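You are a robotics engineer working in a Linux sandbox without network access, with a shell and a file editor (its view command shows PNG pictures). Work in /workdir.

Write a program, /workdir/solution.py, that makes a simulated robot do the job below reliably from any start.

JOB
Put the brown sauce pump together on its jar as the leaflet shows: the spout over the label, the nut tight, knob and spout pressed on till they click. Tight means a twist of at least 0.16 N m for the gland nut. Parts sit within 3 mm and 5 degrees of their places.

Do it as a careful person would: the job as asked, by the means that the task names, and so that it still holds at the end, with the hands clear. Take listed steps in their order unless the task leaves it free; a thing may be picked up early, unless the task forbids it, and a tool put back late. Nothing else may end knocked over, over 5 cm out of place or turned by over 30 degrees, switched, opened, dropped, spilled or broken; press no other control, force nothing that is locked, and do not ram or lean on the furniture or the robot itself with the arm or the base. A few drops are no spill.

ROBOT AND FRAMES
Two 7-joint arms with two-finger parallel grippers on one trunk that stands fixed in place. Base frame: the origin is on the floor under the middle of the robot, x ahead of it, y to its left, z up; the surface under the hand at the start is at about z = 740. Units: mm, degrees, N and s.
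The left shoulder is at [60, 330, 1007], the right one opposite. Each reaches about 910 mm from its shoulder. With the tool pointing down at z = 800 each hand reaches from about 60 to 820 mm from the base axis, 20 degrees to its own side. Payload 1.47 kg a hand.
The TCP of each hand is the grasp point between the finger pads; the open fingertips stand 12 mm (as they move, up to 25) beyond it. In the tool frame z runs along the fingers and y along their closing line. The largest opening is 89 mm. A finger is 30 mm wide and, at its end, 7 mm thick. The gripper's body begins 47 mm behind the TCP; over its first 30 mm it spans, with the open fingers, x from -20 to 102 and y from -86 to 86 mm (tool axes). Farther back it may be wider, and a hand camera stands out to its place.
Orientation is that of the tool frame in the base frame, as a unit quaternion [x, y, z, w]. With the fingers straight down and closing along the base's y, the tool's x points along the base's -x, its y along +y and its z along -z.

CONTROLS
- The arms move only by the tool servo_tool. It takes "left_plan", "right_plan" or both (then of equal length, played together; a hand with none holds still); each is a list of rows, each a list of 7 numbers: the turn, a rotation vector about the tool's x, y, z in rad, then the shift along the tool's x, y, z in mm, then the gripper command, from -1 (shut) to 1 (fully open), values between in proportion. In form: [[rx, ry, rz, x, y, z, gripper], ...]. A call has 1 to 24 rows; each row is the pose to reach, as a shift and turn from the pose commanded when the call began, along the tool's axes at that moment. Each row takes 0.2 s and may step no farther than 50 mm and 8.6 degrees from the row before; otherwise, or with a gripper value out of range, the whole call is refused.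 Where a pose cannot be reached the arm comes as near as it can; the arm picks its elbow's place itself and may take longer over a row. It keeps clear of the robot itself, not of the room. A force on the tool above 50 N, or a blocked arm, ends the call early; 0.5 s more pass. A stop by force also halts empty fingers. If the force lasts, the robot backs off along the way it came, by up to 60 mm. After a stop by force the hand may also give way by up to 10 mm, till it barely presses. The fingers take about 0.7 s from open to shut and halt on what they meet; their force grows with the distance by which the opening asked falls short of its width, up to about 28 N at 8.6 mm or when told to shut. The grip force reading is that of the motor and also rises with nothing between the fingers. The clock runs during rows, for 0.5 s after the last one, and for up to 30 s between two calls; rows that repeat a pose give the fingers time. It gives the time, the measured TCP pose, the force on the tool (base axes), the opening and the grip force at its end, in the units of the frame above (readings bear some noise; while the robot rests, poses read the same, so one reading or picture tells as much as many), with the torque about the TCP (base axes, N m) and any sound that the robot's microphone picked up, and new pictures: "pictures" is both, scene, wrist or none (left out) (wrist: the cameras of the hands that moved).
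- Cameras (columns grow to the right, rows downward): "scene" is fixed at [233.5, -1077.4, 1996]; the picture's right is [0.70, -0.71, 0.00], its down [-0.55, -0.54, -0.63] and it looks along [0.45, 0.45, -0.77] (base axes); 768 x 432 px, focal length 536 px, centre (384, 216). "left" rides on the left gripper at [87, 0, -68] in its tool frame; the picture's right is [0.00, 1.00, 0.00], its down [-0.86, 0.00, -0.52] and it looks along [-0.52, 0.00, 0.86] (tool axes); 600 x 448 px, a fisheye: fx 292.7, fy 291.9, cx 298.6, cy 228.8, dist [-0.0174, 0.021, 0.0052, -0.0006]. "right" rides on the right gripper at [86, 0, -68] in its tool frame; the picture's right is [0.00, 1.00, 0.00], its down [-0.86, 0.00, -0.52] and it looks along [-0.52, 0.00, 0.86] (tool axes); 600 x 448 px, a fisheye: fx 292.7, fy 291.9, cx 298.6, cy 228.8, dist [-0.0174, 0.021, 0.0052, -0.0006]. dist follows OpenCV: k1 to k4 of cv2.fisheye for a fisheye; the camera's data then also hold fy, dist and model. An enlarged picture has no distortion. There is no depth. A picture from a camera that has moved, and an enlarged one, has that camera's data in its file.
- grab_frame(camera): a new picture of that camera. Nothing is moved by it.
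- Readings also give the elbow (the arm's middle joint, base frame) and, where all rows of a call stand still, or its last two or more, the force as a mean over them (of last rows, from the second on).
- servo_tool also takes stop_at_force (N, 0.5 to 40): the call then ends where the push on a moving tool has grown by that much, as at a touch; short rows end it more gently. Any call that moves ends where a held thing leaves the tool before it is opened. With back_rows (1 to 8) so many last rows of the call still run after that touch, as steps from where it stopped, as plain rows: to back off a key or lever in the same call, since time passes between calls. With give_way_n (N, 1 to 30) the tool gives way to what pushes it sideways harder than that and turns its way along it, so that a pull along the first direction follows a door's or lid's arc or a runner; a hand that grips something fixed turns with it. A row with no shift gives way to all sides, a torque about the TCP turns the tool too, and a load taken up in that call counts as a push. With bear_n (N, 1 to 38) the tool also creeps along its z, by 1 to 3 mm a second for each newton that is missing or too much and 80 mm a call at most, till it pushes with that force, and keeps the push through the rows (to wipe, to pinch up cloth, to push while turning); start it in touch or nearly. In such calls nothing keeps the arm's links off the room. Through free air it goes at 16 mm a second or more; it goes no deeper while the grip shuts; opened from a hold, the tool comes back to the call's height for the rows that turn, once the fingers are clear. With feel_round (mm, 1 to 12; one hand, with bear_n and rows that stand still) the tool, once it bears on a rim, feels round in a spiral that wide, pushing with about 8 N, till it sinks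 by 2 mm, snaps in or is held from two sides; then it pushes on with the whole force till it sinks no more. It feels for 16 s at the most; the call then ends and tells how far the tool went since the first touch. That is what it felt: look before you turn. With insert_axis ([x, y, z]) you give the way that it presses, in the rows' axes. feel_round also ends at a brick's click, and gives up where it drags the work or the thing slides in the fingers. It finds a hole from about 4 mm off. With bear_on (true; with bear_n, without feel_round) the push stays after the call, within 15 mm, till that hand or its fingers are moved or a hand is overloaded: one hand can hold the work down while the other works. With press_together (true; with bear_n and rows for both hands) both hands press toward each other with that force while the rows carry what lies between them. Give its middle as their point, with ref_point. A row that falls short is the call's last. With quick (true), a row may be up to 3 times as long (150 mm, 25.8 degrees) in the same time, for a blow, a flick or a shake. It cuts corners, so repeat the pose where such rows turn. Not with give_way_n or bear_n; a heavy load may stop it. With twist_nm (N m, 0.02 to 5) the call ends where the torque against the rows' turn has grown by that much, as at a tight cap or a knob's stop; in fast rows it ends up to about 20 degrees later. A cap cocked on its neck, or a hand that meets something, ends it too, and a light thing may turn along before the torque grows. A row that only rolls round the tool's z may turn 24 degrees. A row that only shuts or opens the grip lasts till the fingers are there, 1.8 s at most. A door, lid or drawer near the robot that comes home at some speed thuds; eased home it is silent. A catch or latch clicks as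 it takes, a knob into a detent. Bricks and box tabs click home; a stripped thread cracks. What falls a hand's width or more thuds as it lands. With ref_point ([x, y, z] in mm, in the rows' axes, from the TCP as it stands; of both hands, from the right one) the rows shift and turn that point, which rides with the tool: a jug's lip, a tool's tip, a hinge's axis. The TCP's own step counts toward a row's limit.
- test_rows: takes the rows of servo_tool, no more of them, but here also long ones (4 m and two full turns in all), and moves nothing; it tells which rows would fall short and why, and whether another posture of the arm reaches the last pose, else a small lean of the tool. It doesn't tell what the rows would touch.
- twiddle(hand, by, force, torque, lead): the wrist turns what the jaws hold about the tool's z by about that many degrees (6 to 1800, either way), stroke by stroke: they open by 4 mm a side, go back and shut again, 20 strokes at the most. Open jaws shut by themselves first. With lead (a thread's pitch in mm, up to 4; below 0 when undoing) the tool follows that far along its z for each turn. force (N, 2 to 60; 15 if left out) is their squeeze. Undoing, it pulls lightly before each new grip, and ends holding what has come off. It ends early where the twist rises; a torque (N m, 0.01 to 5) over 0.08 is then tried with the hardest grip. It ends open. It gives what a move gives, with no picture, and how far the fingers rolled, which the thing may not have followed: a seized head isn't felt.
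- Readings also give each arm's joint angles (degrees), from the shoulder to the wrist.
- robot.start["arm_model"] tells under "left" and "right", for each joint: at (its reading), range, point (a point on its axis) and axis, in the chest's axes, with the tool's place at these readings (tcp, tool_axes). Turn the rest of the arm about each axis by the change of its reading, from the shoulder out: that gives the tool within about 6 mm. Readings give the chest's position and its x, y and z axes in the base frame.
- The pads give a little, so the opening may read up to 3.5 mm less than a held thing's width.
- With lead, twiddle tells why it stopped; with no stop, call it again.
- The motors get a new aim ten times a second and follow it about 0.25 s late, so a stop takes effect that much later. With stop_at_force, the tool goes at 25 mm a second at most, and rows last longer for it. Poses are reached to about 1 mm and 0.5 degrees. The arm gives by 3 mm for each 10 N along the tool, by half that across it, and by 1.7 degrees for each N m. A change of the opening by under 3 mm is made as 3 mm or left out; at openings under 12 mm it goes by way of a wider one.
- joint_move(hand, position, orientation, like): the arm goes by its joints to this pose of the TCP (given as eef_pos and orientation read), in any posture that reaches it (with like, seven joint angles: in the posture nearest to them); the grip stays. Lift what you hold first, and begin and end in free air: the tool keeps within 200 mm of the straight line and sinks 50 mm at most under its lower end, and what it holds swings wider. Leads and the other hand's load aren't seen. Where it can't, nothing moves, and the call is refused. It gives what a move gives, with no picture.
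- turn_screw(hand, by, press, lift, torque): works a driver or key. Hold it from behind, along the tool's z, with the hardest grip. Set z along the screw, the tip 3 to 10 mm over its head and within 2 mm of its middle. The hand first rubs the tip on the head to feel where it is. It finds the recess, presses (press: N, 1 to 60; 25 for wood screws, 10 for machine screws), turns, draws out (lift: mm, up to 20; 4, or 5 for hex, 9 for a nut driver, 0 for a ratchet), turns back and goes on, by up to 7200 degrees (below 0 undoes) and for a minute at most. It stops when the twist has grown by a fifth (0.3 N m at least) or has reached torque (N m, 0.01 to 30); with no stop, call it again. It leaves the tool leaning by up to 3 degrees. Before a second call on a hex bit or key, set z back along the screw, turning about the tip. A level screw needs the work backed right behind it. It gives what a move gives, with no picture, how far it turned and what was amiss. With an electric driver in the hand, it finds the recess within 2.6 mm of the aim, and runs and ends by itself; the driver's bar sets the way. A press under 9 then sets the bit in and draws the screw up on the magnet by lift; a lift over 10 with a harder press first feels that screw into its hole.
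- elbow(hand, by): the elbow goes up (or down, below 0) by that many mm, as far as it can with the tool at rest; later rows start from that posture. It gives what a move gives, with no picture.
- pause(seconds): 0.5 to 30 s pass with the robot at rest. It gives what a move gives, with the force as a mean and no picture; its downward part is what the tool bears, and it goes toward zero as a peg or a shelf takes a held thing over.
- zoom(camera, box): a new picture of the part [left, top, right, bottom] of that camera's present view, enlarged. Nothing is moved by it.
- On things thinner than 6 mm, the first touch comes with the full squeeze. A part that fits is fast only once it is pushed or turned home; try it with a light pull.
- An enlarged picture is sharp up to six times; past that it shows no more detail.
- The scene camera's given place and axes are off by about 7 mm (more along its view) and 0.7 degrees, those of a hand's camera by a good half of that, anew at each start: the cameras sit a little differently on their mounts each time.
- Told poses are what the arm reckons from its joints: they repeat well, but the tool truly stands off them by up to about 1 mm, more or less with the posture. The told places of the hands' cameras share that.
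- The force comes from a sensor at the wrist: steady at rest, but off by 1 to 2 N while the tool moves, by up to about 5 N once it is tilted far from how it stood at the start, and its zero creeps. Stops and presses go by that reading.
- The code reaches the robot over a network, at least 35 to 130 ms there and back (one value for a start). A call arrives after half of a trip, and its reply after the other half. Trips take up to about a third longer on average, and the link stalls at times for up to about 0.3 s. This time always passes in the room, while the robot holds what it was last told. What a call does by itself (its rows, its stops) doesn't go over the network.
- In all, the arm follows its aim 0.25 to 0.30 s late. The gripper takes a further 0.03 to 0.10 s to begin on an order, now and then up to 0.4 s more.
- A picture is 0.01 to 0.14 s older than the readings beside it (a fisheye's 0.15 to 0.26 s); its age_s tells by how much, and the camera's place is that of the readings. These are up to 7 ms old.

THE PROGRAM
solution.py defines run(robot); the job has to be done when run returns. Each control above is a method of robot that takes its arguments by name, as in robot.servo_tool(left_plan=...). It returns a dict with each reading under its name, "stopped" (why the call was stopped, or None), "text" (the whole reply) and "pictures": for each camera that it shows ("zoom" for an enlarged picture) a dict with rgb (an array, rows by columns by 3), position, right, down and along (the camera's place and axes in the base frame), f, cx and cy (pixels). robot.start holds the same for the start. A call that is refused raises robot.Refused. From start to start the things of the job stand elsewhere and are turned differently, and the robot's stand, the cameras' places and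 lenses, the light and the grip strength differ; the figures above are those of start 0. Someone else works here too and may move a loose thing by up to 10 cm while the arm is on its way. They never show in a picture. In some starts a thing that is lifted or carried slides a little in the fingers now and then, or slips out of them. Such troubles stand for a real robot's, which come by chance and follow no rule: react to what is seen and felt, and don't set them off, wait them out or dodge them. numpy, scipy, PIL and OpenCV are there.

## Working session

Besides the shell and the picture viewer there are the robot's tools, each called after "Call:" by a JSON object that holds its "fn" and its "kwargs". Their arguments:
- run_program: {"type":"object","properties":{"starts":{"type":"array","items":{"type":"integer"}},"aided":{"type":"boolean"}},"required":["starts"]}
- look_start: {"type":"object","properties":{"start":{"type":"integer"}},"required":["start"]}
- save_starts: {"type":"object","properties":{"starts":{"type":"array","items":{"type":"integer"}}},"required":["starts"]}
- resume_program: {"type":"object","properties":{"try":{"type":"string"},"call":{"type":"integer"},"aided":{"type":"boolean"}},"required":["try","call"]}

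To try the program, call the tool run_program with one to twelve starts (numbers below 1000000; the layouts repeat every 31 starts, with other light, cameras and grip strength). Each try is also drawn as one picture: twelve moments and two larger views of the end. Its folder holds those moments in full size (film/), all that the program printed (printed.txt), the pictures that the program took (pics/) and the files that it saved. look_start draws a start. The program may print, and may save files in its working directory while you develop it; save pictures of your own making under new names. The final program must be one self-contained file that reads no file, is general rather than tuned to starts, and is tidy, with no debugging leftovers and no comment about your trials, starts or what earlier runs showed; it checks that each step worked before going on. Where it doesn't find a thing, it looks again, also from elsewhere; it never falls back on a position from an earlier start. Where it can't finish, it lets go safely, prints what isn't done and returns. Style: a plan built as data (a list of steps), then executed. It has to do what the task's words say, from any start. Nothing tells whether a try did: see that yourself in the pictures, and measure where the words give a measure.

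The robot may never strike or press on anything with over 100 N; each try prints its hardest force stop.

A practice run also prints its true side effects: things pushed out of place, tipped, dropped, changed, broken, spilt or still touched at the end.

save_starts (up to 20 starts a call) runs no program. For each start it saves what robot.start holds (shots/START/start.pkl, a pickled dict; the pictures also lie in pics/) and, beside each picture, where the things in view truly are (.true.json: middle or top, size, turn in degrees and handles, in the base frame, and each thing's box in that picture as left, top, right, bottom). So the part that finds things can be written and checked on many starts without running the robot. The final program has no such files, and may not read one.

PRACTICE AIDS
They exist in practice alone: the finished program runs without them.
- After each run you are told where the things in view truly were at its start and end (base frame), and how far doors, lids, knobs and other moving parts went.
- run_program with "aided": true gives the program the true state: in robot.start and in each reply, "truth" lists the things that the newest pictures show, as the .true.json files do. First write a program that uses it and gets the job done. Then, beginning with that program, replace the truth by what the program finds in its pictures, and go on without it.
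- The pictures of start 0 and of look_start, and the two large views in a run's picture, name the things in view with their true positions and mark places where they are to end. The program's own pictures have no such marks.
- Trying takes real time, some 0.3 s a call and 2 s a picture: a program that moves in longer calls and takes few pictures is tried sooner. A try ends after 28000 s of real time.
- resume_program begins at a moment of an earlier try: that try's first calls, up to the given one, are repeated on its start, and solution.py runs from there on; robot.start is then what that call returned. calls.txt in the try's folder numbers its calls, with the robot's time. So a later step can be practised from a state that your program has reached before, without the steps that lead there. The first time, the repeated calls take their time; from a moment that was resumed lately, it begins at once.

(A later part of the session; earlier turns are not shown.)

View /workdir/runs/067_start13012/film.png

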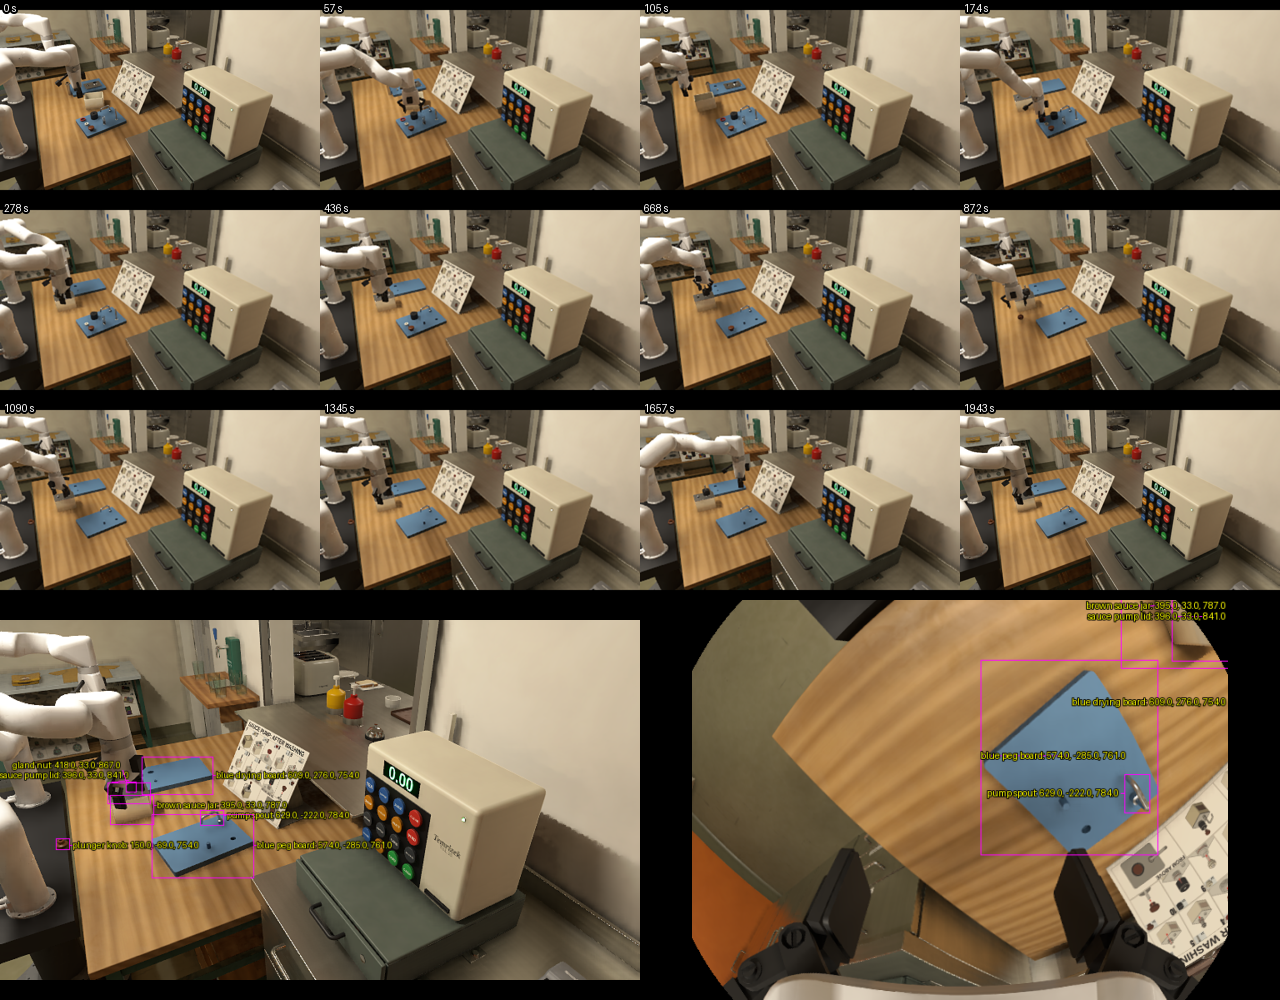

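View /tmp/m1.png

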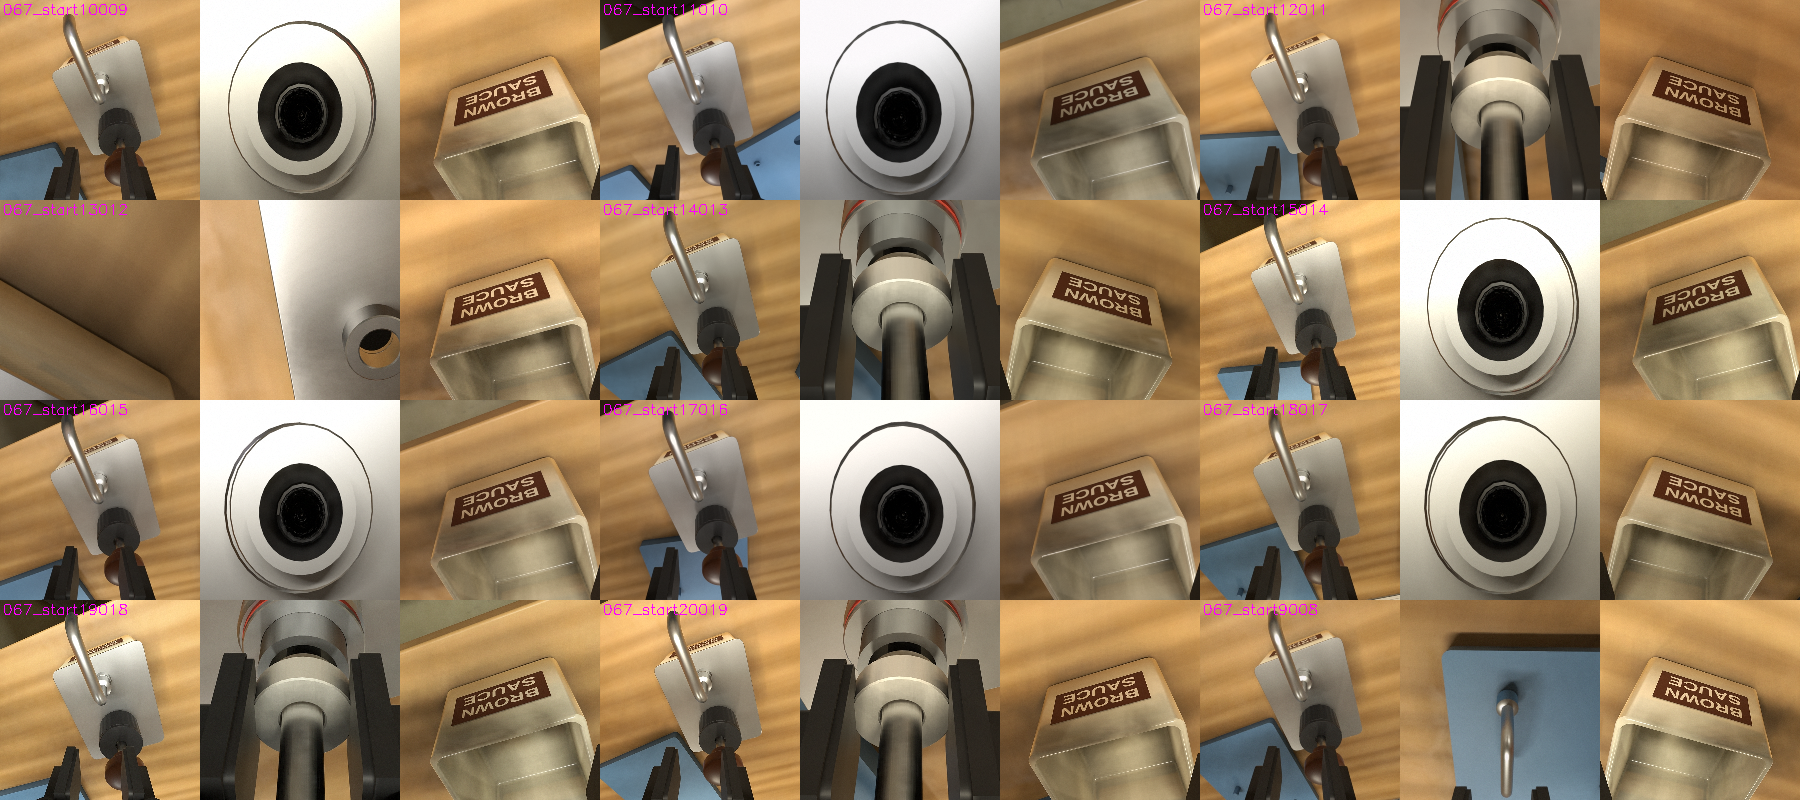

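```bash
cd /workdir && mkdir -p dev_bak10 && cp dev/*.py dev_bak10/ && cp solution.py dev_bak10/solution_final.py && wc -l dev/a_vision.py dev/b_hand.py dev/c_things.py dev/d_job.py && cat dev/d_job.py | sed -n 1,420p
```

```text
  460 dev/a_vision.py
  176 dev/b_hand.py
  166 dev/c_things.py
  913 dev/d_job.py
 1715 total


# ---------------------------------------------------------------- the job

WORK_SPOT = np.array([395.0, 35.0, TABLE])
JAR_YAW = -90.0  # the label faces the robot
ENTERED = 4.5    # a part that has come this far past a rim is inside it
TWIST = 0.3      # N m on the nut
PRESS = 30.0     # N; the most that a push fit gets
ATTEMPTS = 10    # at each step
SEARCHES = 3     # how often the whole table is searched in vain before a part is given up
MOUNT_SLACK = np.array([4, 4, 4, 0.5, 0.5, 0.5])

# The offsets by which a part feels round for its opening. The aim is least sure along the camera's view, which is x.
PROBES = sorted((np.array([0.6 * (i + j % 2 / 2), 0.52 * j, 0]) for i in range(-4, 5) for j in range(-3, 4)),
                key=lambda offset: np.hypot(offset[0], 1.6 * offset[1]))[:25]

Area = namedtuple("Area", "near far right")


@dataclass(frozen=True)
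class Fitting:
    """How a part goes in. Each place is a host and a point for the part's foot, in that host's frame."""

    seat: tuple         # the place where it belongs
    gates: tuple        # the place of each rim that it has to pass, from the top down
    drop: float = 0.0   # how far above its seat it is let go
    click: bool = False
    sighting: tuple = (0, 0, 45)  # from the first gate to where it is held for aiming


FITTINGS = {
    LID: Fitting((JAR, (0, 0, 87)), [(JAR, (0, 0, 95))], sighting=(0, 110, 45)),
    SEAL: Fitting((LID, (0, 22, 20.3)), [(LID, (0, 22, 28))], drop=4),
    BARREL: Fitting((LID, (0, 22, -69.3)), [(SEAL, (0, 0, 10.5))]),
    BALL: Fitting((BARREL, (0, 0, 4)), [(BARREL, (0, 0, 115))], drop=108.5),
    SPRING: Fitting((BARREL, (0, 0, 6.3)), [(BARREL, (0, 0, 115))], drop=71),
    PLUNGER: Fitting((BARREL, (0, 0, 66.3)), [(BARREL, (0, 0, 115))]),
    GUIDE: Fitting((BARREL, (0, 0, 107.8)), [(PLUNGER, (0, 0, 99)), (BARREL, (0, 0, 115))]),
    NUT: Fitting((LID, (0, 22, 26)), [(PLUNGER, (0, 0, 63))], sighting=(0, 0, 115)),
    KNOB: Fitting((PLUNGER, (0, 0, 87)), [(PLUNGER, (0, 0, 99))], click=True, sighting=(0, 0, 55)),
    SPOUT: Fitting((LID, (0, -40, 13.4)), [(LID, (0, -40, 23.8))], click=True, sighting=(-30, 0, 70)),
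}
SUNK = (BALL, SPRING)         # the parts that drop to the bottom of the barrel
TIGHT_NUT = Pose([0, 22, 20])  # in the lid's frame


class Job:
    def __init__(self, robot):
        self.robot = robot
        self.hands = self.left, self.right = Hand(robot, "left"), Hand(robot, "right")
        self.poses = {}    # where each thing was last known to be
        self.astray = {}   # the parts that may lie anyhow, with the point at which they were let go or lost
        self.built = []    # the jar and what has been put on it
        self.area = None   # the free part of the table: its near edge, the leaflet's foot and its right end
        self.balked = []   # the grips that have failed in the present step
        self.to_click = {part for part, fitting in FITTINGS.items() if fitting.click}
        self.setbacks = 0  # in the present step; choices vary more with each
        self.vain_searches = 0

    # ---- room to move

    def others(self, hand):
        """Points all over the known things that a hand does not hold."""
        known = [pose(thing.points) for thing, pose in self.poses.items() if thing is not hand.part]
        return np.vstack([WORK_SPOT, *known])

    def skyline(self, hand, *poses):
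        """The height at which a hand, with what it holds, passes over everything."""
        return max(self.others(hand)[:, 2].max(), 860.0) + 22.0 + max(hand.hang(pose) for pose in poses)

    def floor(self, points):
        """The height of the table, board or lid under each point."""
        levels = np.full(len(points), TABLE)
        for thing in (PEG_BOARD, DRYING_BOARD, *self.built[1:2]):
            for shape in thing.shapes:
                levels[shape.outside(self.poses[thing].inverse()(points)) < 1.5] = self.poses[thing].p[2] + shape.top
        return levels

    def room(self, points, *ignored):
        """The least distance from the points to the known things and to the sides of the free area, which lean away."""
        x, y, z = points.T
        gaps = [(np.minimum(self.area.far - x, y - self.area.right) + (z - TABLE) / 3).min()]
        for thing, pose in self.poses.items():
            if thing not in ignored:
                gaps.append(thing.gap(pose.inverse()(points)).min())
        return min(gaps)

    def low_route(self, hand, target):
        """The way for a held part: rising no sooner and no farther than the things on the way ask for."""
        things, own = self.others(hand), hand.points
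        things = things[things[:, 2] > TABLE + 22]
        line, route, height = hand.line(hand.aim, target, 19, 9.5), [], hand.aim.p[2]
        for here, ahead in zip([hand.aim] + line, line):
            offsets = own @ ahead.R.T
            radii, distances = np.hypot(*offsets[:, :2].T), np.hypot(*(things - here.p)[:, :2].T)
            order = np.argsort(distances)
            highest = np.maximum.accumulate(np.r_[TABLE + 20, things[order, 2]])
            tops = highest[np.searchsorted(distances[order], radii + 35)]
            needed = (tops - offsets[:, 2] + 15 + 0.2 * np.minimum(radii, 100)).max()
            if needed > max(height, here.p[2]):
                route.append(hand.raised(here, needed))
            height = max(height, needed)
            route.append(hand.raised(ahead, height))
        return route

    def travel(self, hand, target):
        """Goes up, across, and down to the target."""
        if hand.part:
            hand.move(*self.low_route(hand, target), target)
        else:
            height = max(self.skyline(hand, hand.aim, target), min(hand.aim.p[2], target.p[2]))
            line = [hand.aim] + hand.line(hand.aim, target, 115, 21)
            hand.move(*(hand.raised(pose, height) for pose in line), target)

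    def park(self, hand):
        place = hand.above([380, 400 * hand.side], 1050)
        if hand.aim.distance(place) > 10:
            self.travel(hand, place)
        if hand.twisted:
            with suppress(self.robot.Refused):
                hand.unwind(place)

    def partner(self, hand):
        return self.right if hand is self.left else self.left

    def take_turn(self, hand):
        """Gives one hand the room."""
        self.park(self.partner(hand))
        if hand.twisted:
            self.park(hand)
        return hand

    def hand_for(self, point):
        return self.take_turn(self.left if point[1] > 60 else self.right)

    def hover(self, hand, pose):
        """Goes to a pose for looking, or as much higher as the things below ask for."""
        pose = hand.within_reach(pose)
        while self.room(pose(hand.outline(hand.opening)), hand.part) < 15:
            pose = hand.within_reach(pose.shifted(10 * UP))
        self.travel(hand, pose)

    # ---- finding things

    def screens(self, thing, hand=None):
        """What may hide a thing from a hand's camera."""
        others = [(other.shapes, self.poses[other]) for other in self.built if other is not thing]
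        return others + ([(hand.part.shapes, hand.pose * hand.hold)] if hand and hand.part else [])

    def note(self, thing, pose):
        """Records a thing's pose; what rides on it goes along."""
        riders = [part for part, (board, _) in HOMES.items() if board is thing and part not in self.built]
        if thing in self.built[:2]:
            riders = self.built
        change = pose * self.poses[thing].inverse()
        for rider in riders:
            self.poses[rider] = change * self.poses[rider]
        self.poses[thing] = pose
        self.astray.pop(thing, None)

    def recognise(self, hand, thing, guess):
        """The pose of a thing near the guess, from a close look where the hand stands; None if it isn't there."""
        view = hand.look(guess([0, 0, thing.height / 2]), max(thing.radius, thing.height / 2) + 25)
        screens = self.screens(thing, hand)
        yaws = np.arange(-8, 9, 2) if thing.period else [0]
        slack = hand.doubt + [2, 2, 1 if thing.radius > 50 else 0, thing.wobble, thing.wobble, 2 if thing.period else 0]
        step, reach = (1.5, 2.2) if thing.period else (1.0, 1.6)
        options = []
        for score, pose in sweep(thing, view, guess.turned(yaws), 20, step, 2, screens):
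            fit = fit_edges(thing.shapes, pose, [view], slack, reach + hand.doubt[2] / 3, screens)
            if fit.support >= thing.support and not thing.belied(fit.pose, view):
                options.append((score + fit.support - 0.01 * min(apart(fit.pose.p, guess.p), 5), fit.pose))
        return best(options) if options else None

    def inspect(self, hand, thing, guess):
        yaw = guess.yaw - 90 if thing is SPOUT else hand.easy_yaw(guess.p)
        lowest = self.skyline(hand, pointing_down(guess.p)) if hand.part else 885
        height = max(guess.p[2] + thing.height + 80, lowest)
        self.hover(hand, pointing_down([*guess.p[:2], height], yaw) * Pose([-20, 0, 0]))
        return self.recognise(hand, thing, guess)

    def candidates(self, hand, thing):
        """Likely poses of a thing: where it was, and then what views of the surroundings suggest."""
        yield self.poses[thing]
        for shift in ([-40, 0, 0], [-40, 90 * hand.side, 0], [-120, -50 * hand.side, 0]):
            last = self.poses[thing]
            self.hover(hand, hand.above(last.p + shift, 1060))
            view = hand.look()
            poses = last.turned(range(-45, 46, 4) if thing.period else [0])
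            step = np.clip(thing.radius / 10, 1.5, 5)
            for _, pose in sweep(thing, view, poses, 140, step, 2, self.screens(thing, hand)):
                yield pose

    def find(self, hand, thing):
        for guess in self.candidates(hand, thing):
            pose = self.inspect(hand, thing, guess)
            if pose:
                self.note(thing, pose)
                return pose
        raise Setback(f"the {thing.name} is not to be seen")

    def survey(self):
        """Finds the boards, the jar and the barrel from above. The boards tell each camera's colour cast."""
        shift = np.r_[np.random.uniform(-40, 40, 2), 0] if self.poses else np.zeros(3)
        self.poses, views = {}, []

        def spot(thing, views, middle, radius, yaws, step):
            poses = Pose([*middle, TABLE]).turned(yaws)
            found = [result for view in views for result in sweep(thing, view, poses, radius, step, 1)]
            if not found:
                raise Setback(f"the {thing.name} is not to be seen")
            self.poses[thing] = best(found)

        for hand, board, y in ((self.left, DRYING_BOARD, 320), (self.right, PEG_BOARD, -160)):
            hand.opening = hand.FULL_OPENING
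            hand.unwind(pointing_down(shift + [500, y, 1130], 10 * hand.side))
            views.append(hand.look())
            spot(board, views[-1:], [635, y], 200, range(-135, -44, 3), 6)
            face = self.poses[board](np.vstack([ring(radius, board.height) for radius in (40, 70, 85, 100)]))
            hand.cast = views[-1].cast = views[-1].cast_on(face, board.colour)
        spot(JAR, views, [630, 80], 200, range(0, 180, 5), 5)
        spot(BARREL, views[:1], [470, 400], 230, [0], 2.5)
        for part, (board, home) in HOMES.items():
            self.poses[part] = self.poses[board] * home
        x, y, _ = self.poses[DRYING_BOARD].p
        self.area = Area(near=x - 430, far=x + 175, right=y - 880)

    def true_camera(self, thing):
        """Measures how a camera sits on its hand, by looking at a round thing from five sides."""
        hand = self.hand_for(self.poses[thing].p)
        hand.opening = hand.FULL_OPENING
        told, level = hand.mount, self.poses[thing].p[2]
        start = self.poses[thing] = upright([*self.find(hand, thing).p[:2], level])
        top = UP * thing.height
        views, spots, x = [], [], np.zeros(8)

        def residuals(x):
            misses = [(view.pixels(start.p + top + [*x[6:], 0], told.nudged(x[:6])) - spot)
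                      * np.linalg.norm(view.eye - start.p - top) / view.lens["f"] for view, spot in zip(views, spots)]
            return np.r_[np.concatenate(misses) / 0.4, x[:6] / MOUNT_SLACK]

        for turned, height, sideways in ((0, 140, 0), (0, 40, 0), (90, 100, 60), (180, 140, 0), (180, 40, 0)):
            place = start.shifted([*x[6:], 0])
            tool = pointing_down(place.p + top + UP * height, hand.easy_yaw(place.p) + turned * hand.side)
            hand.move(hand.within_reach(tool * Pose([0, sideways, 0])))
            view = hand.look(place.p + top, 40)
            view.mount = told.nudged(x[:6])
            found = sweep(thing, view, [place], 22, 1.0, 1)
            if not found:
                raise Setback(f"the {thing.name} is no longer in its place")
            views.append(view)
            spots.append(view.pixels(found[0][1].p + top))
            x = least_squares(residuals, x).x
        views[0].mount, place = told.nudged(x[:6]), start.shifted([*x[6:], 0])
        fit = fit_edges(thing.shapes, place, views, [2, 2, 0, 0, 0, 0], 1.2, mount_slack=MOUNT_SLACK)
        if fit.support < thing.support or np.abs(residuals(x)[:-6]).max() > 5:
            raise Setback(f"the views of the {thing.name} don't agree")
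        hand.mount, hand.doubt, self.poses[thing] = views[0].mount, np.zeros(6), fit.pose

    # ---- parts that are not where they were

    def overview(self, point):
        hand = self.hand_for(point)
        hand.opening = hand.FULL_OPENING
        self.hover(hand, hand.above(point, 1050))
        return hand.look()

    def see_board(self, board):
        """Measures anew where a board lies."""
        last = self.poses[board]
        view = self.overview(last.p)
        for _, pose in sweep(board, view, last.turned(range(-45, 46, 3)), 120, 5, 1):
            fit = fit_edges(board.shapes, pose, [view], [5, 5, 0, 0, 0, 3], 6)
            if fit.support > board.support:
                self.note(board, fit.pose)

    def leads(self, view, part):
        """Where a view shows something that is not accounted for and might be the part, the likeliest first."""
        for thing, pose in self.poses.items():
            if thing is not part:
                view.discount(pose(thing.points), 3)
                view.discount(pose(thing.marks), 9)
        span = np.arange(-220, 221, 4.0)
        grid = np.array([[x, y, 0] for x in span for y in span]) + [*view.eye[:2], 0]
        near = max(self.area.near, 210)
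        grid = grid[(near < grid[:, 0]) & (grid[:, 0] < self.area.far) & (grid[:, 1] > self.area.right + 50)]
        grid[:, 2] = self.floor(grid)
        jar = self.poses[JAR].inverse()
        grid = grid[view.sees(grid) & ~hidden(JAR.shapes, jar(grid), jar(view.eye))]
        strengths, leads = view.sample(view.corners(), view.pixels(grid))[:, 0], []
        for _ in range(5):
            k = strengths.argmax()
            slope = (view.eye - grid[k]) * [1, 1, 0] / (view.eye - grid[k])[2]
            rests = [pose.shifted(slope * (pose(part.middle) - grid[k])[2])
                     for tilt in part.rests for pose in part.resting(grid[k], tilt)]
            for score, pose in sweep(part, view, rests, part.size + 4, np.clip(part.size / 15, 1.5, 4), 1):
                leads.append((score * strengths[k], pose(part.middle)))
            strengths[np.linalg.norm(grid - grid[k], axis=1) < max(part.size, 20)] = 0
        return sorted((lead for lead in leads if lead[1][0] > near), key=lambda lead: -lead[0])

    def identify(self, part, point, views, expected):
        """The pose of a part near a point, however it lies, from close views; None if it isn't there."""
        levels = np.unique(self.floor(point + np.vstack([ring(0.7 * part.size, 0), [0, 0, 0]])))
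        screens, spin, options = self.screens(part), 0 if part is BALL else 6, []

        def refine(pose, views, rise, lean, reach=2.5):
            return fit_edges(part.shapes, pose, views, [3, 3, rise, lean, lean, spin], reach, screens, part.middle)

        near = [pose for pose in expected if apart(pose(part.middle), point) < 25]
        for order in (views, views[::-1]):
            starts = list(near) if order is views else []
            for tilts in ((0, 12, 25), (45, 65), (85, 105, 155)) if near else ():
                askew = [pose.turned_about(part.middle, turn([0, 0, heading]) @ [0, tilt, 0])
                         for pose, tilt in product(near, tilts) for heading in range(0, 360, 20 if tilt else 360)]
                starts += [pose for _, pose in sweep(part, order[0], askew, 15, 1.5, 2, screens)]
            for level, tilt in product(levels, part.rests):
                rests = part.resting(np.r_[point[:2], level], tilt)
                found = sweep(part, order[0], rests, 20, max(part.size / 45, 1.5), 3 if rests[1:] else 2, screens)
                starts += [pose for _, pose in found]
            for pose in starts:
                options.append((0.0, refine(pose, views, 0, 0)))
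                if part is not BALL:
                    fit = refine(refine(refine(pose, order[:1], 1, 6).pose, order[:2], 6, 6, 3.0).pose, views, 6, 6)
                    points = fit.pose(part.points)
                    options.append((0.05 + 0.01 * min(abs((points[:, 2] - self.floor(points)).min()), 10), fit))
        for _, fit in sorted(options, key=lambda option: option[1].count * (0.3 + option[0] - option[1].support)):
            seated = part.mismatch(fit.pose, self.seat(part)) < 8  # its host's edges look much like its own there
            needed = 1.05 * part.support if seated else part.glimpse
            unhidden = sum(len(shown_edges(part.shapes, fit.pose, view, 1.5)[0]) for view in views)
            belied = all(part.belied(fit.pose, view) for view in views)
            if fit.support > needed and (seated or fit.count > 0.45 * unhidden) and not belied:
                return fit.pose
        return None

    def examine(self, part, point, expected, again=False):
        """Looks for a part near a point from four sides, chosen so that the jar hides the least."""
        hand, jar, views = self.hand_for(point), self.poses[JAR].inverse(), []
        hand.opening = hand.FULL_OPENING
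        tool = hand.above(point, point[2] + 95 + 0.6 * part.height)
        rounds = [[place * Pose([-20, 0, 0]) for place in tool.turned(hand.side * (np.array([0, 20, 80, 100]) + first))]
                  for first in (0, 60, 120, 180)]
        around = jar(point + ring(0.7 * part.size, 0))
        for place in min(rounds, key=lambda places: sum(hidden(JAR.shapes, around, jar(place(hand.mount.p))).sum()
                                                        for place in places) // 4):
            self.hover(hand, place)
            views.append(hand.look(point, part.size + 25))
        pose = self.identify(part, point, views, expected)
        if pose and apart(pose(part.middle), point) > 18 and not again:  # seen only at the pictures' edge
            return self.examine(part, pose(part.middle), expected, again=True)
        return pose

    def places_to_try(self, part, start, expected):
        """Where a part may have got to from a point: a place that it fits into, or what views of the table suggest."""
        if part in self.astray:
            yield from (pose(part.middle) for pose in expected if apart(pose(part.middle), start) < 30)
        weaker = []
        for station in [start] + sorted(product((380, 600), (-330, -110, 130, 380)), key=lambda s: apart(s, start)):
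            leads = self.leads(self.overview(station[:2] + np.random.uniform(-8, 8, 2) * self.setbacks), part)
            yield from (point for merit, point in leads[:2] if merit > 0.1)
            weaker += leads
        yield from (point for _, point in sorted(weaker, key=lambda lead: -lead[0])[:16])

    def search(self, part):
        """Finds a part that has fallen or has been moved."""
        start = self.astray.get(part, self.poses[part].p)
        expected, tried = [self.poses[part], self.seat(part), *(self.place(*gate) for gate in FITTINGS[part].gates)], []
        if part in SUNK and self.lies_in_barrel(self.hand_for(self.seat(part).p), part):
            return self.seat(part)
        for point in self.places_to_try(part, start, expected):
            if all(apart(point, other) > 12 for other in tried):
                tried.append(point)
                with suppress(Setback):
                    if pose := self.examine(part, point, expected):
                        return pose
        self.vain_searches += 1
        raise Setback(f"the {part.name} is not to be seen")

    def locate(self, part):
        """Looks for a loose part: where it was, where its board has got to, and then everywhere."""
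        def in_place():
            hand = self.hand_for(self.poses[part].p)
            hand.opening = part.opening
            return self.inspect(hand, part, self.poses[part])

        pose = None if part in self.astray else in_place()
        if not pose:
            for board in (DRYING_BOARD, PEG_BOARD):
                self.see_board(board)
            self.find(self.hand_for(self.poses[JAR].p), self.base)
            pose = None if part in self.astray else in_place()
        self.note(part, pose or self.search(part))
        return self.poses[part]

    # ---- the jar

    def jar_route(self, jar):
        """The poses by which the jar slides out from between the boards, to a spot where it can be turned."""
        rim = JAR.shapes[0].outline(10.0)[0] @ jar.R.T
        spots = [WORK_SPOT + [x, y, 0] for x in range(-20, 41, 10) for y in range(-80, 121, 10)]
        spot = max(spots, key=lambda p: min(self.room(p[None], JAR) - JAR.radius, 25) - 0.1 * apart(p, WORK_SPOT))
        bends = [(jar.p + spot) / 2 + [x, y, 0] for x in (-30, 0, 30) for y in range(-90, 91, 15)]

        def merit(bend):
            way = np.r_[np.linspace(jar.p, bend, 8)[1:], np.linspace(bend, spot, 8)]
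            return min(self.room((way[:, None] + rim).reshape(-1, 3), JAR), 15) - 0.02 * apart(bend, (jar.p + spot) / 2)

        return [Pose(p, jar.R) for p in (max(bends, key=merit), spot)]

    def slide_jar(self, route, spins):
        """Takes the jar by a wall, slides it along the route and turns it by one of the spins."""
        jar, options = self.poses[JAR], []
        for hand in self.hands:
            for wall, yaw in (([50, 0], 90), ([-50, 0], 90), ([0, 65], 0), ([0, -65], 0)):
                for grip in (jar * pointing_down([*wall, 90], yaw + flip) for flip in (0, 180)):
                    for spin in spins:
                        swept = hand.bearing(route[-1].p) - hand.bearing(jar.p)
                        extent = max(abs(hand.winding(grip) + turned) for turned in (0, -swept, spin - swept))
                        merit = min(hand.reach_left(grip), 60) - 0.05 * extent - 3 * max(extent - 125, 0)
                        options.append((merit, (hand, jar.inverse() * grip, spin)))
```

```bash
cd /workdir && sed -n 420,913p dev/d_job.py
```

```text
                        options.append((merit, (hand, jar.inverse() * grip, spin)))
        hand, grip, spin = best(options)
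        self.take_turn(hand)
        hand.opening = 30
        jar = self.find(hand, JAR)
        self.close_on(hand, JAR, jar * grip, 40)
        way = [pose * grip for pose in (jar, *route)]
        way += [route[-1].nudged([0, 0, 0, 0, 0, spin * share]) * grip for share in np.linspace(0, 1, 13)[1:]]
        hand.move(*(pose.shifted(UP) for pose in way), step=15, swing=5)
        self.let_go(hand, 40)

    def shows_label(self, hand):
        """Whether the label is on the jar's side toward the robot."""
        jar = self.poses[JAR]
        self.hover(hand, hand.above(jar([0, -95, 0]), TABLE + 160))
        view = hand.look(jar([0, -67, 50]), 70)

        def brightness(xs, zs):
            return view.brightness(jar([[x, -67.3, z] for x in xs for z in zs]))

        return brightness(range(-25, 26, 5), range(35, 66, 5)) < 0.7 * brightness(range(-35, 36, 5), (10, 14, 82, 86))

    def bring_jar(self):
        """Stands the jar where both hands reach it, with its label toward the robot."""
        for _ in range(6):
            hand = self.hand_for(self.poses[JAR].p)
            hand.opening = hand.FULL_OPENING
            jar = self.find(hand, JAR)
            spin = wrap(JAR_YAW - jar.yaw, 180)
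            jar = self.poses[JAR] = upright(jar.p, JAR_YAW - spin)
            route = self.jar_route(jar)
            if apart(jar.p, route[-1].p) > 25 or abs(spin) > 10:
                self.slide_jar(route, [spin])
                continue
            labelled = self.shows_label(hand)
            if self.find(hand, JAR).distance(jar) > 6:
                continue
            if labelled:
                self.built = [JAR]
                return
            self.slide_jar(route[-1:], [spin + 180, spin - 180])
        raise Setback("the jar does not stand with its label to the front")

    # ---- taking and letting go

    def ease(self, hand, part, tool, shut=False):
        """How well a hand can get at a part at a pose: within its reach, and clear of the other things."""
        outline = np.vstack([tool(hand.outline(opening)) for opening in ([0] if shut else [part.opening, part.width])])
        room = self.room(outline, part, PEG_BOARD, DRYING_BOARD, LID)
        sunk = max((self.floor(outline) + 1 - outline[:, 2]).max(), 0)
        across = (-hand.side * tool([[0, 0, 0], [0, 0, -247]])[:, 1]).max()  # toward the other arm
        tried = sum(np.exp(-tool.distance(grip) / 20) for grip in self.balked)
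        reach = hand.reach_left(tool.shifted(35 * UP))
        return (3 * min(reach, 12) + 2 * min(room, 10) + 8 * min(room - 1, 0) - 8 * sunk
                - 3 * max(abs(hand.winding(tool)) - 145, 0) - 3 * max(across - 170, 0) - 50 * tried
                + np.random.uniform(0, 2 * self.setbacks))

    def top_grip(self, part):
        """The hand and pose for taking a standing part by its top, leaning only as far as reach and room ask for."""
        pose, options = self.poses[part], []
        hand, tips = self.hand_for(pose.p), pose(part.tips)
        for turned, along in product([0] if part is SPOUT else range(0, 281, 20), (0, -9, 9)):
            yaw = -90 if part is SPOUT else hand.easy_yaw(tips) + turned * hand.side - pose.yaw
            cost = 0.03 * turned + 2 * abs(along)
            for lean in sorted(range(-27, 28, 3), key=abs):
                tool = pose * leaning(part.tips, yaw, lean) * Pose([along, 0, -fingertip(part.width)])
                tool = tool.shifted(UP * 15 * abs(np.sin(np.radians(lean))))
                options.append((self.ease(hand, part, tool) - 0.3 * abs(lean) - cost, tool))
                if hand.reach_left(tool.shifted(35 * UP)) > 12:
                    cost += 5
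        return hand, best(options)

    def righting_lean(self, hand, part, tool, hold, slack=3.0):
        """The lean that stands a held part up, or else lays it from its head on its side, or else leaves it be."""
        present = np.degrees(np.arctan2(tool.R[2, 0], -tool.R[2, 2]))
        wanted = np.degrees(np.arctan2(hold.R[0, 2], -hold.R[2, 2]))
        if not hand.suits(part, hold) or abs(hold.R[1, 2]) > 0.6:
            return present
        if hand.LEANS[0] - slack <= wanted <= hand.LEANS[1] + slack:
            return wanted
        return hand.LEANS[1] if abs(wrap(wanted - present)) > 135 else present

    def side_grip(self, part):
        """The hand and pose for taking a fallen part, so that leaning the hand comes nearest to standing it up."""
        pose, options = self.poses[part], []
        turns = range(0, 360, 30) if pose.tilt > 165 else (0, 180)
        for hand, turned, lean, along in product(self.hands, turns, range(-28, 29, 7), (-7, 0, 6, 11)):
            tool = leaning(pose([0, 0, part.waist]), pose.heading + turned, lean)
            tool = tool * Pose([-along, 0, 10 - fingertip(part.width)])
            fingers = tool(hand.outline(part.width))
            short = np.clip((self.floor(fingers) + 1.5 - fingers[:, 2]).max() / np.cos(np.radians(lean)), 0, 12)
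            tool = tool * Pose([0, 0, -short])
            hold = tool.inverse() * pose
            righted = leaning([0, 0, 0], 0, self.righting_lean(hand, part, tool, hold, slack=1.0))
            fall = (righted * hold)(part.points)[:, 2].min() - righted(hand.outline(part.width))[:, 2].min()
            merit = (-(2.0 if part.soft else 0.4) * (righted * hold).tilt - 0.8 * max(fall, 0) - 6 * max(short - 5, 0)
                     - 0.4 * abs(along) - 0.1 * abs(lean))
            options.append((merit + 0.02 * hand.side * pose.p[1] + self.ease(hand, part, tool), (hand, tool)))
        return best(options)

    def close_on(self, hand, thing, grip, height):
        """Comes down on a thing from this height and shuts the fingers on it."""
        self.hover(hand, grip.shifted(UP * height))
        if not hand.move(hand.within_reach(grip.shifted(UP * height)), grip.shifted(2 * UP), step=5, stop_at_force=5):
            self.balked.append(grip)
            raise Setback(f"the hand met something above the {thing.name}")
        hand.settle(grip)
        opening = hand.opening
        if thing.soft:  # fingers that shut fast ride up over rubber
            for width in np.arange(2 * thing.radius + 3, thing.radius, -6):
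                hand.open_to(width)
        hand.open_to(0)
        if not thing.width - 4 < hand.width < thing.width + 10:
            hand.open_to(opening)
            self.balked.append(grip)
            raise Setback(f"the fingers missed the {thing.name}")
        hand.part, hand.hold = thing, hand.pose.inverse() * self.poses[thing]
        hand.ready = hand.clicked = False

    def uncock(self, part):
        """Sees to a ring that has stuck askew on its rim. Squeezed across, it would drop through.

        If it leans little, a finger pushes its high side toward the middle. Otherwise it is taken out by its faces.
        """
        mouth, pose = self.place(*FITTINGS[part].gates[0]).p, self.poses[part]
        hand = self.hand_for(mouth)
        hand.opening = part.opening
        yaw = hand.easy_yaw(mouth) + hand.side * (hand.side * (pose.heading + 90 - hand.easy_yaw(mouth)) % 180)
        if pose.tilt > 32:
            self.close_on(hand, part, pointing_down([*pose(part.middle)[:2], mouth[2] + 2 + fingertip(0)], yaw), 40)
            hand.shift(30 * UP, step=5)
            return self.set_down(hand)
        tool = pointing_down(mouth + UP * (1.5 + fingertip(part.opening)), yaw)
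        self.hover(hand, tool.shifted(40 * UP))
        if hand.move(tool, step=4, stop_at_force=4):
            hand.settle(tool)
            hand.shift(unit(pose.R[:, 2] * [1, 1, 0]) * (part.opening / 2 - part.radius + 4), step=1.0, stop_at_force=6)
        hand.move(Pose([*mouth[:2], hand.aim.p[2]], tool.R), tool.shifted(40 * UP), step=10)

    def obstructed(self, hand, part, grip):
        """Whether something is in the way of a grip, as far as the things' shapes or the hand's stops tell."""
        return self.ease(hand, part, grip) < -20 or sum(apart(grip.p, other.p) < 50 for other in self.balked) > 1

    def shove(self, part):
        """Pushes a fallen part that no grip reaches into the open, with the shut fingers."""
        points, middle, options = self.poses[part](part.points), self.astray[part], []
        for heading in range(0, 360, 15):
            way = turn(heading * UP)[:, 0]
            rooms = [self.room(points + way * length, part) for length in (15, 35, 60, 80)]
            gain = min(rooms[-1], middle[0] + 80 * way[0] - self.area.near - 100, 60) + 5 * min(*rooms, 0)
            lane = points[np.abs((points - middle) @ np.cross(UP, way)) < 19]
            behind = middle - way * (((middle - lane) @ way).max() + 18)
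            for hand, turned, lean in product(self.hands, (90, -90), (-15, 0, 15)):
                tool = leaning([*behind[:2], points[:, 2].min()], heading + turned, lean) * Pose([0, 0, -fingertip(0)])
                tool = tool.shifted(UP * (2 + abs(lean) / 4))
                ease = min(self.ease(hand, part, tool.shifted(way * length), shut=True) for length in (0, 45, 90))
                options.append((ease + gain / 2 - 0.2 * abs(lean), (hand, tool, way)))
        hand, tool, way = best(options)
        self.take_turn(hand).opening = 0
        self.hover(hand, tool.shifted(50 * UP))
        if hand.move(tool, step=4, stop_at_force=4) and hand.shift(90 * way, step=2.5, stop_at_force=6):
            self.astray[part] = middle + 80 * way
        else:
            self.balked.append(tool)
        hand.move(hand.within_reach(hand.aim.shifted(50 * UP - 4 * way)), step=10)

    def pick(self, part):
        """Takes a part, first standing it up if it has fallen over. Gives the hand, or None if the part is home."""
        for hand in self.hands:
            if hand.part and hand.ready:
                return hand
            if hand.part:
                self.set_down(hand)
        for _ in range(8):
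            pose = self.locate(part)
            if self.seated(part, pose) and part not in self.to_click:
                return None
            self.astray[part] = pose(part.middle)  # until it is in its seat
            on_rim = np.linalg.norm(pose(part.middle) - self.seat(part)(part.middle)) < 14
            if part.soft and on_rim and 5 < pose.tilt < 140:
                self.uncock(part)
                continue
            stands = pose.tilt < FALLEN
            hand, grip = self.top_grip(part) if stands else self.side_grip(part)
            if self.obstructed(hand, part, grip) and (not stands or pose(part.middle)[2] < TABLE + 22):
                self.shove(part)
                continue
            self.take_turn(hand).opening = part.opening
            self.close_on(hand, part, grip, part.height - part.tips[2] + 17 if stands else 45)
            if stands and not self.seated(part, pose):
                hand.shift(pose.R @ UP * 30, step=8)
            if pose.tilt < (8 if part.soft else FALLEN):
                return hand
            if part is SPOUT and self.righting_lean(hand, part, grip, hand.hold) > 45:
                return hand
            self.set_down(hand)
        raise Setback(f"the {part.name} does not stay on its feet")

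    def let_go(self, hand, way):
        """Opens the fingers and draws them back."""
        part = hand.part
        self.poses[part], hand.part = hand.pose * hand.hold, None
        hand.open_to(part.opening)
        hand.move(hand.within_reach(hand.aim * Pose([0, 0, -way])), step=15)

    def free_spot(self, hand):
        """The tool's pose for putting the held part on the table: standing if it can, else handy to take again."""
        part, options = hand.part, []
        lean = self.righting_lean(hand, part, hand.aim, hand.hold)
        if part is SPOUT and lean > 45:  # it can't stand on the table
            lean -= part.rests[1]
        if hand.suits(part, hand.hold):
            own_side = range(130, 551, 30) if hand is self.left else range(-400, -129, 30)
            taker, spots = hand, product(range(340, 461, 30), own_side)
        else:
            taker, spots = self.partner(hand), product(range(380, 621, 40), range(-150, 151, 30))
        for spot, yaw in product(spots, [90 * hand.side] if lean > 30 else range(0, 360, 30)):
            tool = leaning([*spot, TABLE], yaw, lean)
            tool = tool.shifted(UP * hand.hang(tool))
            pose = tool * hand.hold
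            awkward = abs(wrap((pose.heading if pose.tilt > FALLEN else yaw) - taker.easy_yaw(spot)))
            room = min(self.room(tool(hand.points), part), spot[0] - self.area.near - 30, 70)
            remote = 0.05 * abs(spot[1]) if taker is hand else 0.2 * apart(spot, taker.shoulder)
            options.append((room + self.ease(hand, part, tool.shifted(5 * UP)) - 0.2 * awkward - remote, tool))
        return best(options)

    def set_down(self, hand):
        part, tool = hand.part, self.free_spot(hand)
        hand.move(*self.low_route(hand, Pose(tool.p + 50 * UP, turn([0, 0, tool.yaw - hand.aim.yaw]) @ hand.aim.R)))
        self.travel(hand, tool.shifted(50 * UP))
        if hand.move(tool.shifted(4 * UP), step=3, stop_at_force=8):
            hand.move(tool.shifted(-8 * UP), step=1.2, stop_at_force=3)
        self.astray[part] = (hand.pose * hand.hold)(part.middle)
        self.let_go(hand, 50)

    # ---- putting a part in

    @property
    def base(self):
        """What the work is measured from: the jar, or the lid once that is on."""
        return self.built[:2][-1]

    def place(self, host, point):
        return self.poses[host] * Pose(point)

    def seat(self, part):
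        return self.place(*FITTINGS[part].seat)

    def seated(self, part, pose):
        """Whether a part at this pose is in its seat, or needs no more than a push."""
        return part.mismatch(pose, self.seat(part)) < (6 if FITTINGS[part].click else 2.5)

    def tool_for(self, hand, foot):
        """The tool's pose that holds the part upright with its foot at a point, turned as the jar is."""
        if hand.part.period:
            return upright(foot, self.poses[self.base].yaw) * hand.hold.inverse()
        return upright(foot, hand.easy_yaw(foot) - hand.hold.inverse().yaw) * hand.hold.inverse()

    def see_held(self, hand):
        """How the part sits in the fingers. It is taken to have slid only where the picture says so."""
        part, last = hand.part, hand.hold
        view = hand.look((hand.pose * last)(part.middle), part.size + 10)
        view.tool = Pose()
        if part.soft:  # squeezed out of shape, it is known by the colour of the end that faces the camera
            end = last([0, 0, part.height]) + [[part.radius + x, 0, 0] for x in range(-4, 8)]
            return Fit(last, float(view.sample(view.likeness(part.colour), view.pixels(end)).max() > 0.15), 0)
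        spin, pivot = 1.0 if part.period else 0.0, last.inverse()([0, 0, 15])
        rolls = (0, -7, 7) if part is LID else range(-30, 31, 6) if part is SPOUT and last.tilt < 135 else [0]
        slides = (0, 4, 8) if last.tilt > 135 else (-9, -4, 0, 4, 9)
        slack = [1, 0.3, 0.03, *part.rocks, spin]
        fit = fit_edges(part.shapes, last, [view], slack, 1.6 + part.rocks[0] / 3, pivot=pivot)
        for _ in range(2):
            if fit.support > part.support + 0.2:
                break
            starts = [last.turned_about(pivot, [0, swing, 0]).shifted(-slide * hand.pose.R[2]) * Pose(R=turn(roll * UP))
                      for slide, swing, roll in product(slides, (0, -5, 5), rolls)]
            slack = [2, 0.3, 2, 3 * spin + part.rocks[0], 3, 3 * spin]
            other = plainest(fit_edges(part.shapes, start, [view], slack, 3.0, pivot=pivot) for start in starts)
            if other.support < fit.support + 0.05 + min(0.03 * part.mismatch(other.pose, fit.pose), 0.1):
                break
            fit, last = other, other.pose
        return fit

    def see_built(self, hand, part, pose, point, radius):
        """The fit of a built part round one of its points. The rod may lean any way till the guide holds it."""
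        view = hand.look(pose(point), radius)
        starts, slack = [pose], [1, 1, 0.05, part.wobble, part.wobble, 2 if part.period and radius > part.radius else 0]
        if part is PLUNGER:
            leans = [np.zeros(3)] if GUIDE in self.built else [np.zeros(3), *ring(3.5, 0)]
            starts, slack = [self.seat(part).nudged([0, 0, 0, *lean]) for lean in leans], [0.5, 0.5, 0, 2, 2, 0]
        reach, screens = 2.5 if part is PLUNGER else 2.0, self.screens(part, hand)
        return plainest(fit_edges(part.shapes, start, [view], slack, reach, screens) for start in starts)

    def present(self, hand):
        """Holds the part where the camera sees it and its opening, and looks how it sits in the fingers."""
        fitting = FITTINGS[hand.part]
        tool = self.tool_for(hand, self.place(*fitting.gates[0]).p + np.multiply(fitting.sighting, [1, hand.side, 1]))
        if tool.tilt < 135:  # a level hand would hide the opening
            tool = tool.shifted(tool.R[:, 2] * [-90, -90, 0] - 20 * UP)
        self.travel(hand, tool)
        held = self.see_held(hand)
        share = 0.8 if hand.part is BALL else 0.95  # the ball mirrors the fingers, which hides its outline
        if held.support < hand.part.support * (share - 0.05 * self.setbacks):
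            raise Setback(f"the {hand.part.name} does not sit in the fingers as it was taken")
        hand.hold = held.pose

    def take_aim(self, hand):
        """Measures the held part and the rims that it has to pass, and ends with the part above them."""
        for _ in range(3):
            self.present(hand)
            last = self.poses[self.base]
            seen = self.recognise(hand, self.base, last)
            self.note(self.base, seen or self.find(hand, self.base))
            if apart(last.p, self.poses[self.base].p) < 8:
                break
        for host, point in FITTINGS[hand.part].gates:
            if host is not JAR:
                self.poses[host] = self.see_built(hand, host, self.poses[host], point, 32).pose
        if not seen:
            self.present(hand)

    def enter(self, hand, mouth, depth):
        """Feels the held part past a rim, touch by touch. Gives the step from the mouth at which it went in."""
        offsets = PROBES + np.random.uniform(-0.3, 0.3, 3) * [1, 1, 0] * min(self.setbacks, 1)
        misses = 0
        for _ in offsets:
            probe = turn([0, 0, hand.aim.yaw]) @ offsets[misses] * (2 if hand.part is LID else 1)
            tool = self.tool_for(hand, mouth + probe)
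            hand.settle(tool.shifted(2.5 * UP), 0.25)
            free = hand.move(tool.shifted(-depth * UP), step=1.2, stop_at_force=3)
            if free or tool.p[2] - hand.pose.p[2] > min(ENTERED, depth - 0.5):
                return probe
            hand.move(tool.shifted(2.5 * UP))
            held = self.see_held(hand)
            slid = held.support > hand.part.support + 0.15 and held.pose.distance(hand.hold) > 1.5
            hand.hold, misses = (held.pose, 0) if slid else (hand.hold, misses + 1)
        raise Setback(f"the {hand.part.name} does not go in")

    def press_home(self, hand):
        """Pushes down, yielding sideways, till a click is heard or the push reaches its limit."""
        hand.rest()
        idle = hand.force
        for _ in range(12):
            if hand.clicked or hand.force[2] - idle[2] > PRESS:
                break
            hand.shift(hand.GIVE * (hand.force - idle) * [1, 1, 0] - 2 * UP, step=1.5)
        if hand.clicked:
            self.to_click.remove(hand.part)

    def lies_in_barrel(self, hand, part):
        """Looks straight down the barrel, where the ball and then the spring each darken a wider ring of the floor."""
        barrel = self.poses[BARREL]
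        tool = hand.above(barrel.p, barrel.p[2] + BARREL.height + 40)
        self.hover(hand, tool.shifted((barrel.p - tool(hand.mount.p)) * [1, 1, 0]))
        view = hand.look(barrel(BARREL.middle), 10)
        fit = fit_edges(BARREL.shapes, barrel, [view], [1, 1, 0, 0, 0, 0], 2.2, self.screens(BARREL))
        shades = [view.brightness(fit.pose(ring(radius, 4))) for radius in (part.radius - 1.5, 8.3, 11, 14)]
        return fit.support > BARREL.support and shades[0] < 0.6 * max(shades)

    def confirm(self, hand, part, seat):
        """Looks whether a part sits in its place, and measures it there."""
        if part in SUNK and self.lies_in_barrel(hand, part):
            return self.note(part, seat)
        for turned in () if part in SUNK else (0, 40):
            yaw = hand.easy_yaw(seat.p) + turned * hand.side
            self.hover(hand, pointing_down(seat([0, 0, part.height + 70]), yaw) * Pose([-20, 0, 0]))
            fit = self.see_built(hand, part, seat, [0, 0, part.height], part.radius + 25)
            if fit.support > 0.9 * part.support and apart(fit.pose.p, seat.p) < 2.8:
                return self.note(part, fit.pose)
        raise Setback(f"the {part.name} does not sit in its place")

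    def thread(self, hand):
        """Takes the held part past its rims. Gives the point at which its foot went in."""
        part, fitting = hand.part, FITTINGS[hand.part]
        self.take_aim(hand)
        for number, (host, point) in enumerate(fitting.gates):
            mouth = self.poses[host](point)
            if not number:
                hand.move(self.tool_for(hand, mouth + 25 * UP))
            if not hand.move(self.tool_for(hand, mouth + 7 * UP), step=4, stop_at_force=4):
                raise Setback(f"the {part.name} has met something on its way")
            foot = mouth + self.enter(hand, mouth, min(mouth[2] - self.seat(part).p[2] - fitting.drop, 7.0))
        return foot

    def insert(self, hand):
        """Takes the held part down to its seat, and lets it go."""
        part, pose = hand.part, hand.pose * hand.hold
        foot = pose.p if self.seated(part, pose) else self.thread(hand)
        seat = self.seat(part)
        hand.move(self.tool_for(hand, [*foot[:2], seat.p[2] + (FITTINGS[part].drop or -1.5)]), step=3, stop_at_force=4)
        if part in self.to_click:
            self.press_home(hand)
        if part in self.to_click and not self.seated(part, hand.pose * hand.hold):
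            hand.shift(40 * UP)
            raise Setback(f"the {part.name} has missed its seat")
        self.let_go(hand, 40)
        self.astray[part] = seat(part.middle)
        if part in self.to_click:
            raise Setback(f"the {part.name} has not clicked")
        self.confirm(hand, part, seat)

    def fit(self, part):
        if hand := self.pick(part):
            hand.ready = True
            self.insert(hand)
        self.built.append(part)

    def tighten(self):
        """Runs the nut down its thread and then pulls it up, pressing on it so that the jar stands still."""
        hand = self.take_turn(self.right)
        hand.opening = NUT.opening
        seat = self.find(hand, LID) * TIGHT_NUT
        self.close_on(hand, NUT, hand.above(seat.p, self.poses[NUT].p[2] + NUT.tips[2] + fingertip(NUT.width)), 60)
        hand.part, hand.opening = None, NUT.opening + 5
        for _ in range(3):
            if hand.read(self.robot.twiddle(hand=hand.name, by=1800, lead=2, torque=0.12), 1.0)["stopped"]:
                break
        tight = False
        for _ in range(4):
            hand.move(hand.above(hand.aim.p, hand.aim.p[2]))
            hand.open_to(0)
            stroke = [hand.aim * Pose(R=turn([0, 0, 2.5 * k])) for k in range(1, 25)]
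            stopped = hand.play(stroke, bear_n=12, twist_nm=TWIST)["stopped"]
            tight = "torque" in (stopped or "") and hand.width > NUT.width - 4
            hand.open_to(NUT.opening)
            if tight:
                break
        hand.shift(70 * UP)
        if not tight:
            raise Setback("the nut does not get tight")
        self.confirm(hand, NUT, self.find(hand, LID) * TIGHT_NUT)

    def stand_clear(self):
        for hand in self.hands:
            if hand.part:
                self.set_down(hand)
            self.park(hand)

    def recover(self):
        """Makes ready for another attempt. A part that is still held is kept, or every other time taken anew."""
        for hand in self.hands:
            hand.rest(1.5)
            hand.ready &= self.setbacks % 2 == 0
            if hand.part is JAR:
                self.let_go(hand, 40)
            if hand.emptied:
                self.astray[hand.part], hand.part = (hand.pose * hand.hold)(hand.part.middle), None
            if hand.part and hand.twisted:
                self.park(hand)

    def carry_out(self, title, action, *arguments):
        """Tries a step of the plan till it has worked. False if it is given up."""
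        self.setbacks, self.vain_searches, self.balked = 0, 0, []
        while self.setbacks < ATTEMPTS and self.vain_searches < SEARCHES:
            try:
                action(self, *arguments)
                return True
            except (Setback, self.robot.Refused) as setback:
                print(f"{title}: {setback}")
            with suppress(Setback, self.robot.Refused):
                self.recover()
            self.setbacks += 1
        return False


PLAN = [
    ("look over the table", Job.survey),
    ("true the left camera", Job.true_camera, BARREL),
    ("true the right camera", Job.true_camera, GUIDE),
    ("stand the jar ready", Job.bring_jar),
    ("lay the lid on the jar", Job.fit, LID),
    ("put the seal in the neck", Job.fit, SEAL),
    ("hang the barrel in the seal", Job.fit, BARREL),
    ("drop the ball in the barrel", Job.fit, BALL),
    ("put the spring in the barrel", Job.fit, SPRING),
    ("stand the plunger on the spring", Job.fit, PLUNGER),
    ("slide the guide down the rod", Job.fit, GUIDE),
    ("set the nut on the neck", Job.fit, NUT),
    ("tighten the nut", Job.tighten),
    ("press the knob on", Job.fit, KNOB),
    ("press the spout in", Job.fit, SPOUT),
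    ("take the hands away", Job.stand_clear),
]


def run(robot):
    job = Job(robot)
    for number, step in enumerate(PLAN):
        if not job.carry_out(*step):
            with suppress(Setback, robot.Refused):
                job.stand_clear()
            print("Not done: " + "; ".join(title for title, *_ in PLAN[number:]))
            return
    print("The pump is put together.")
```

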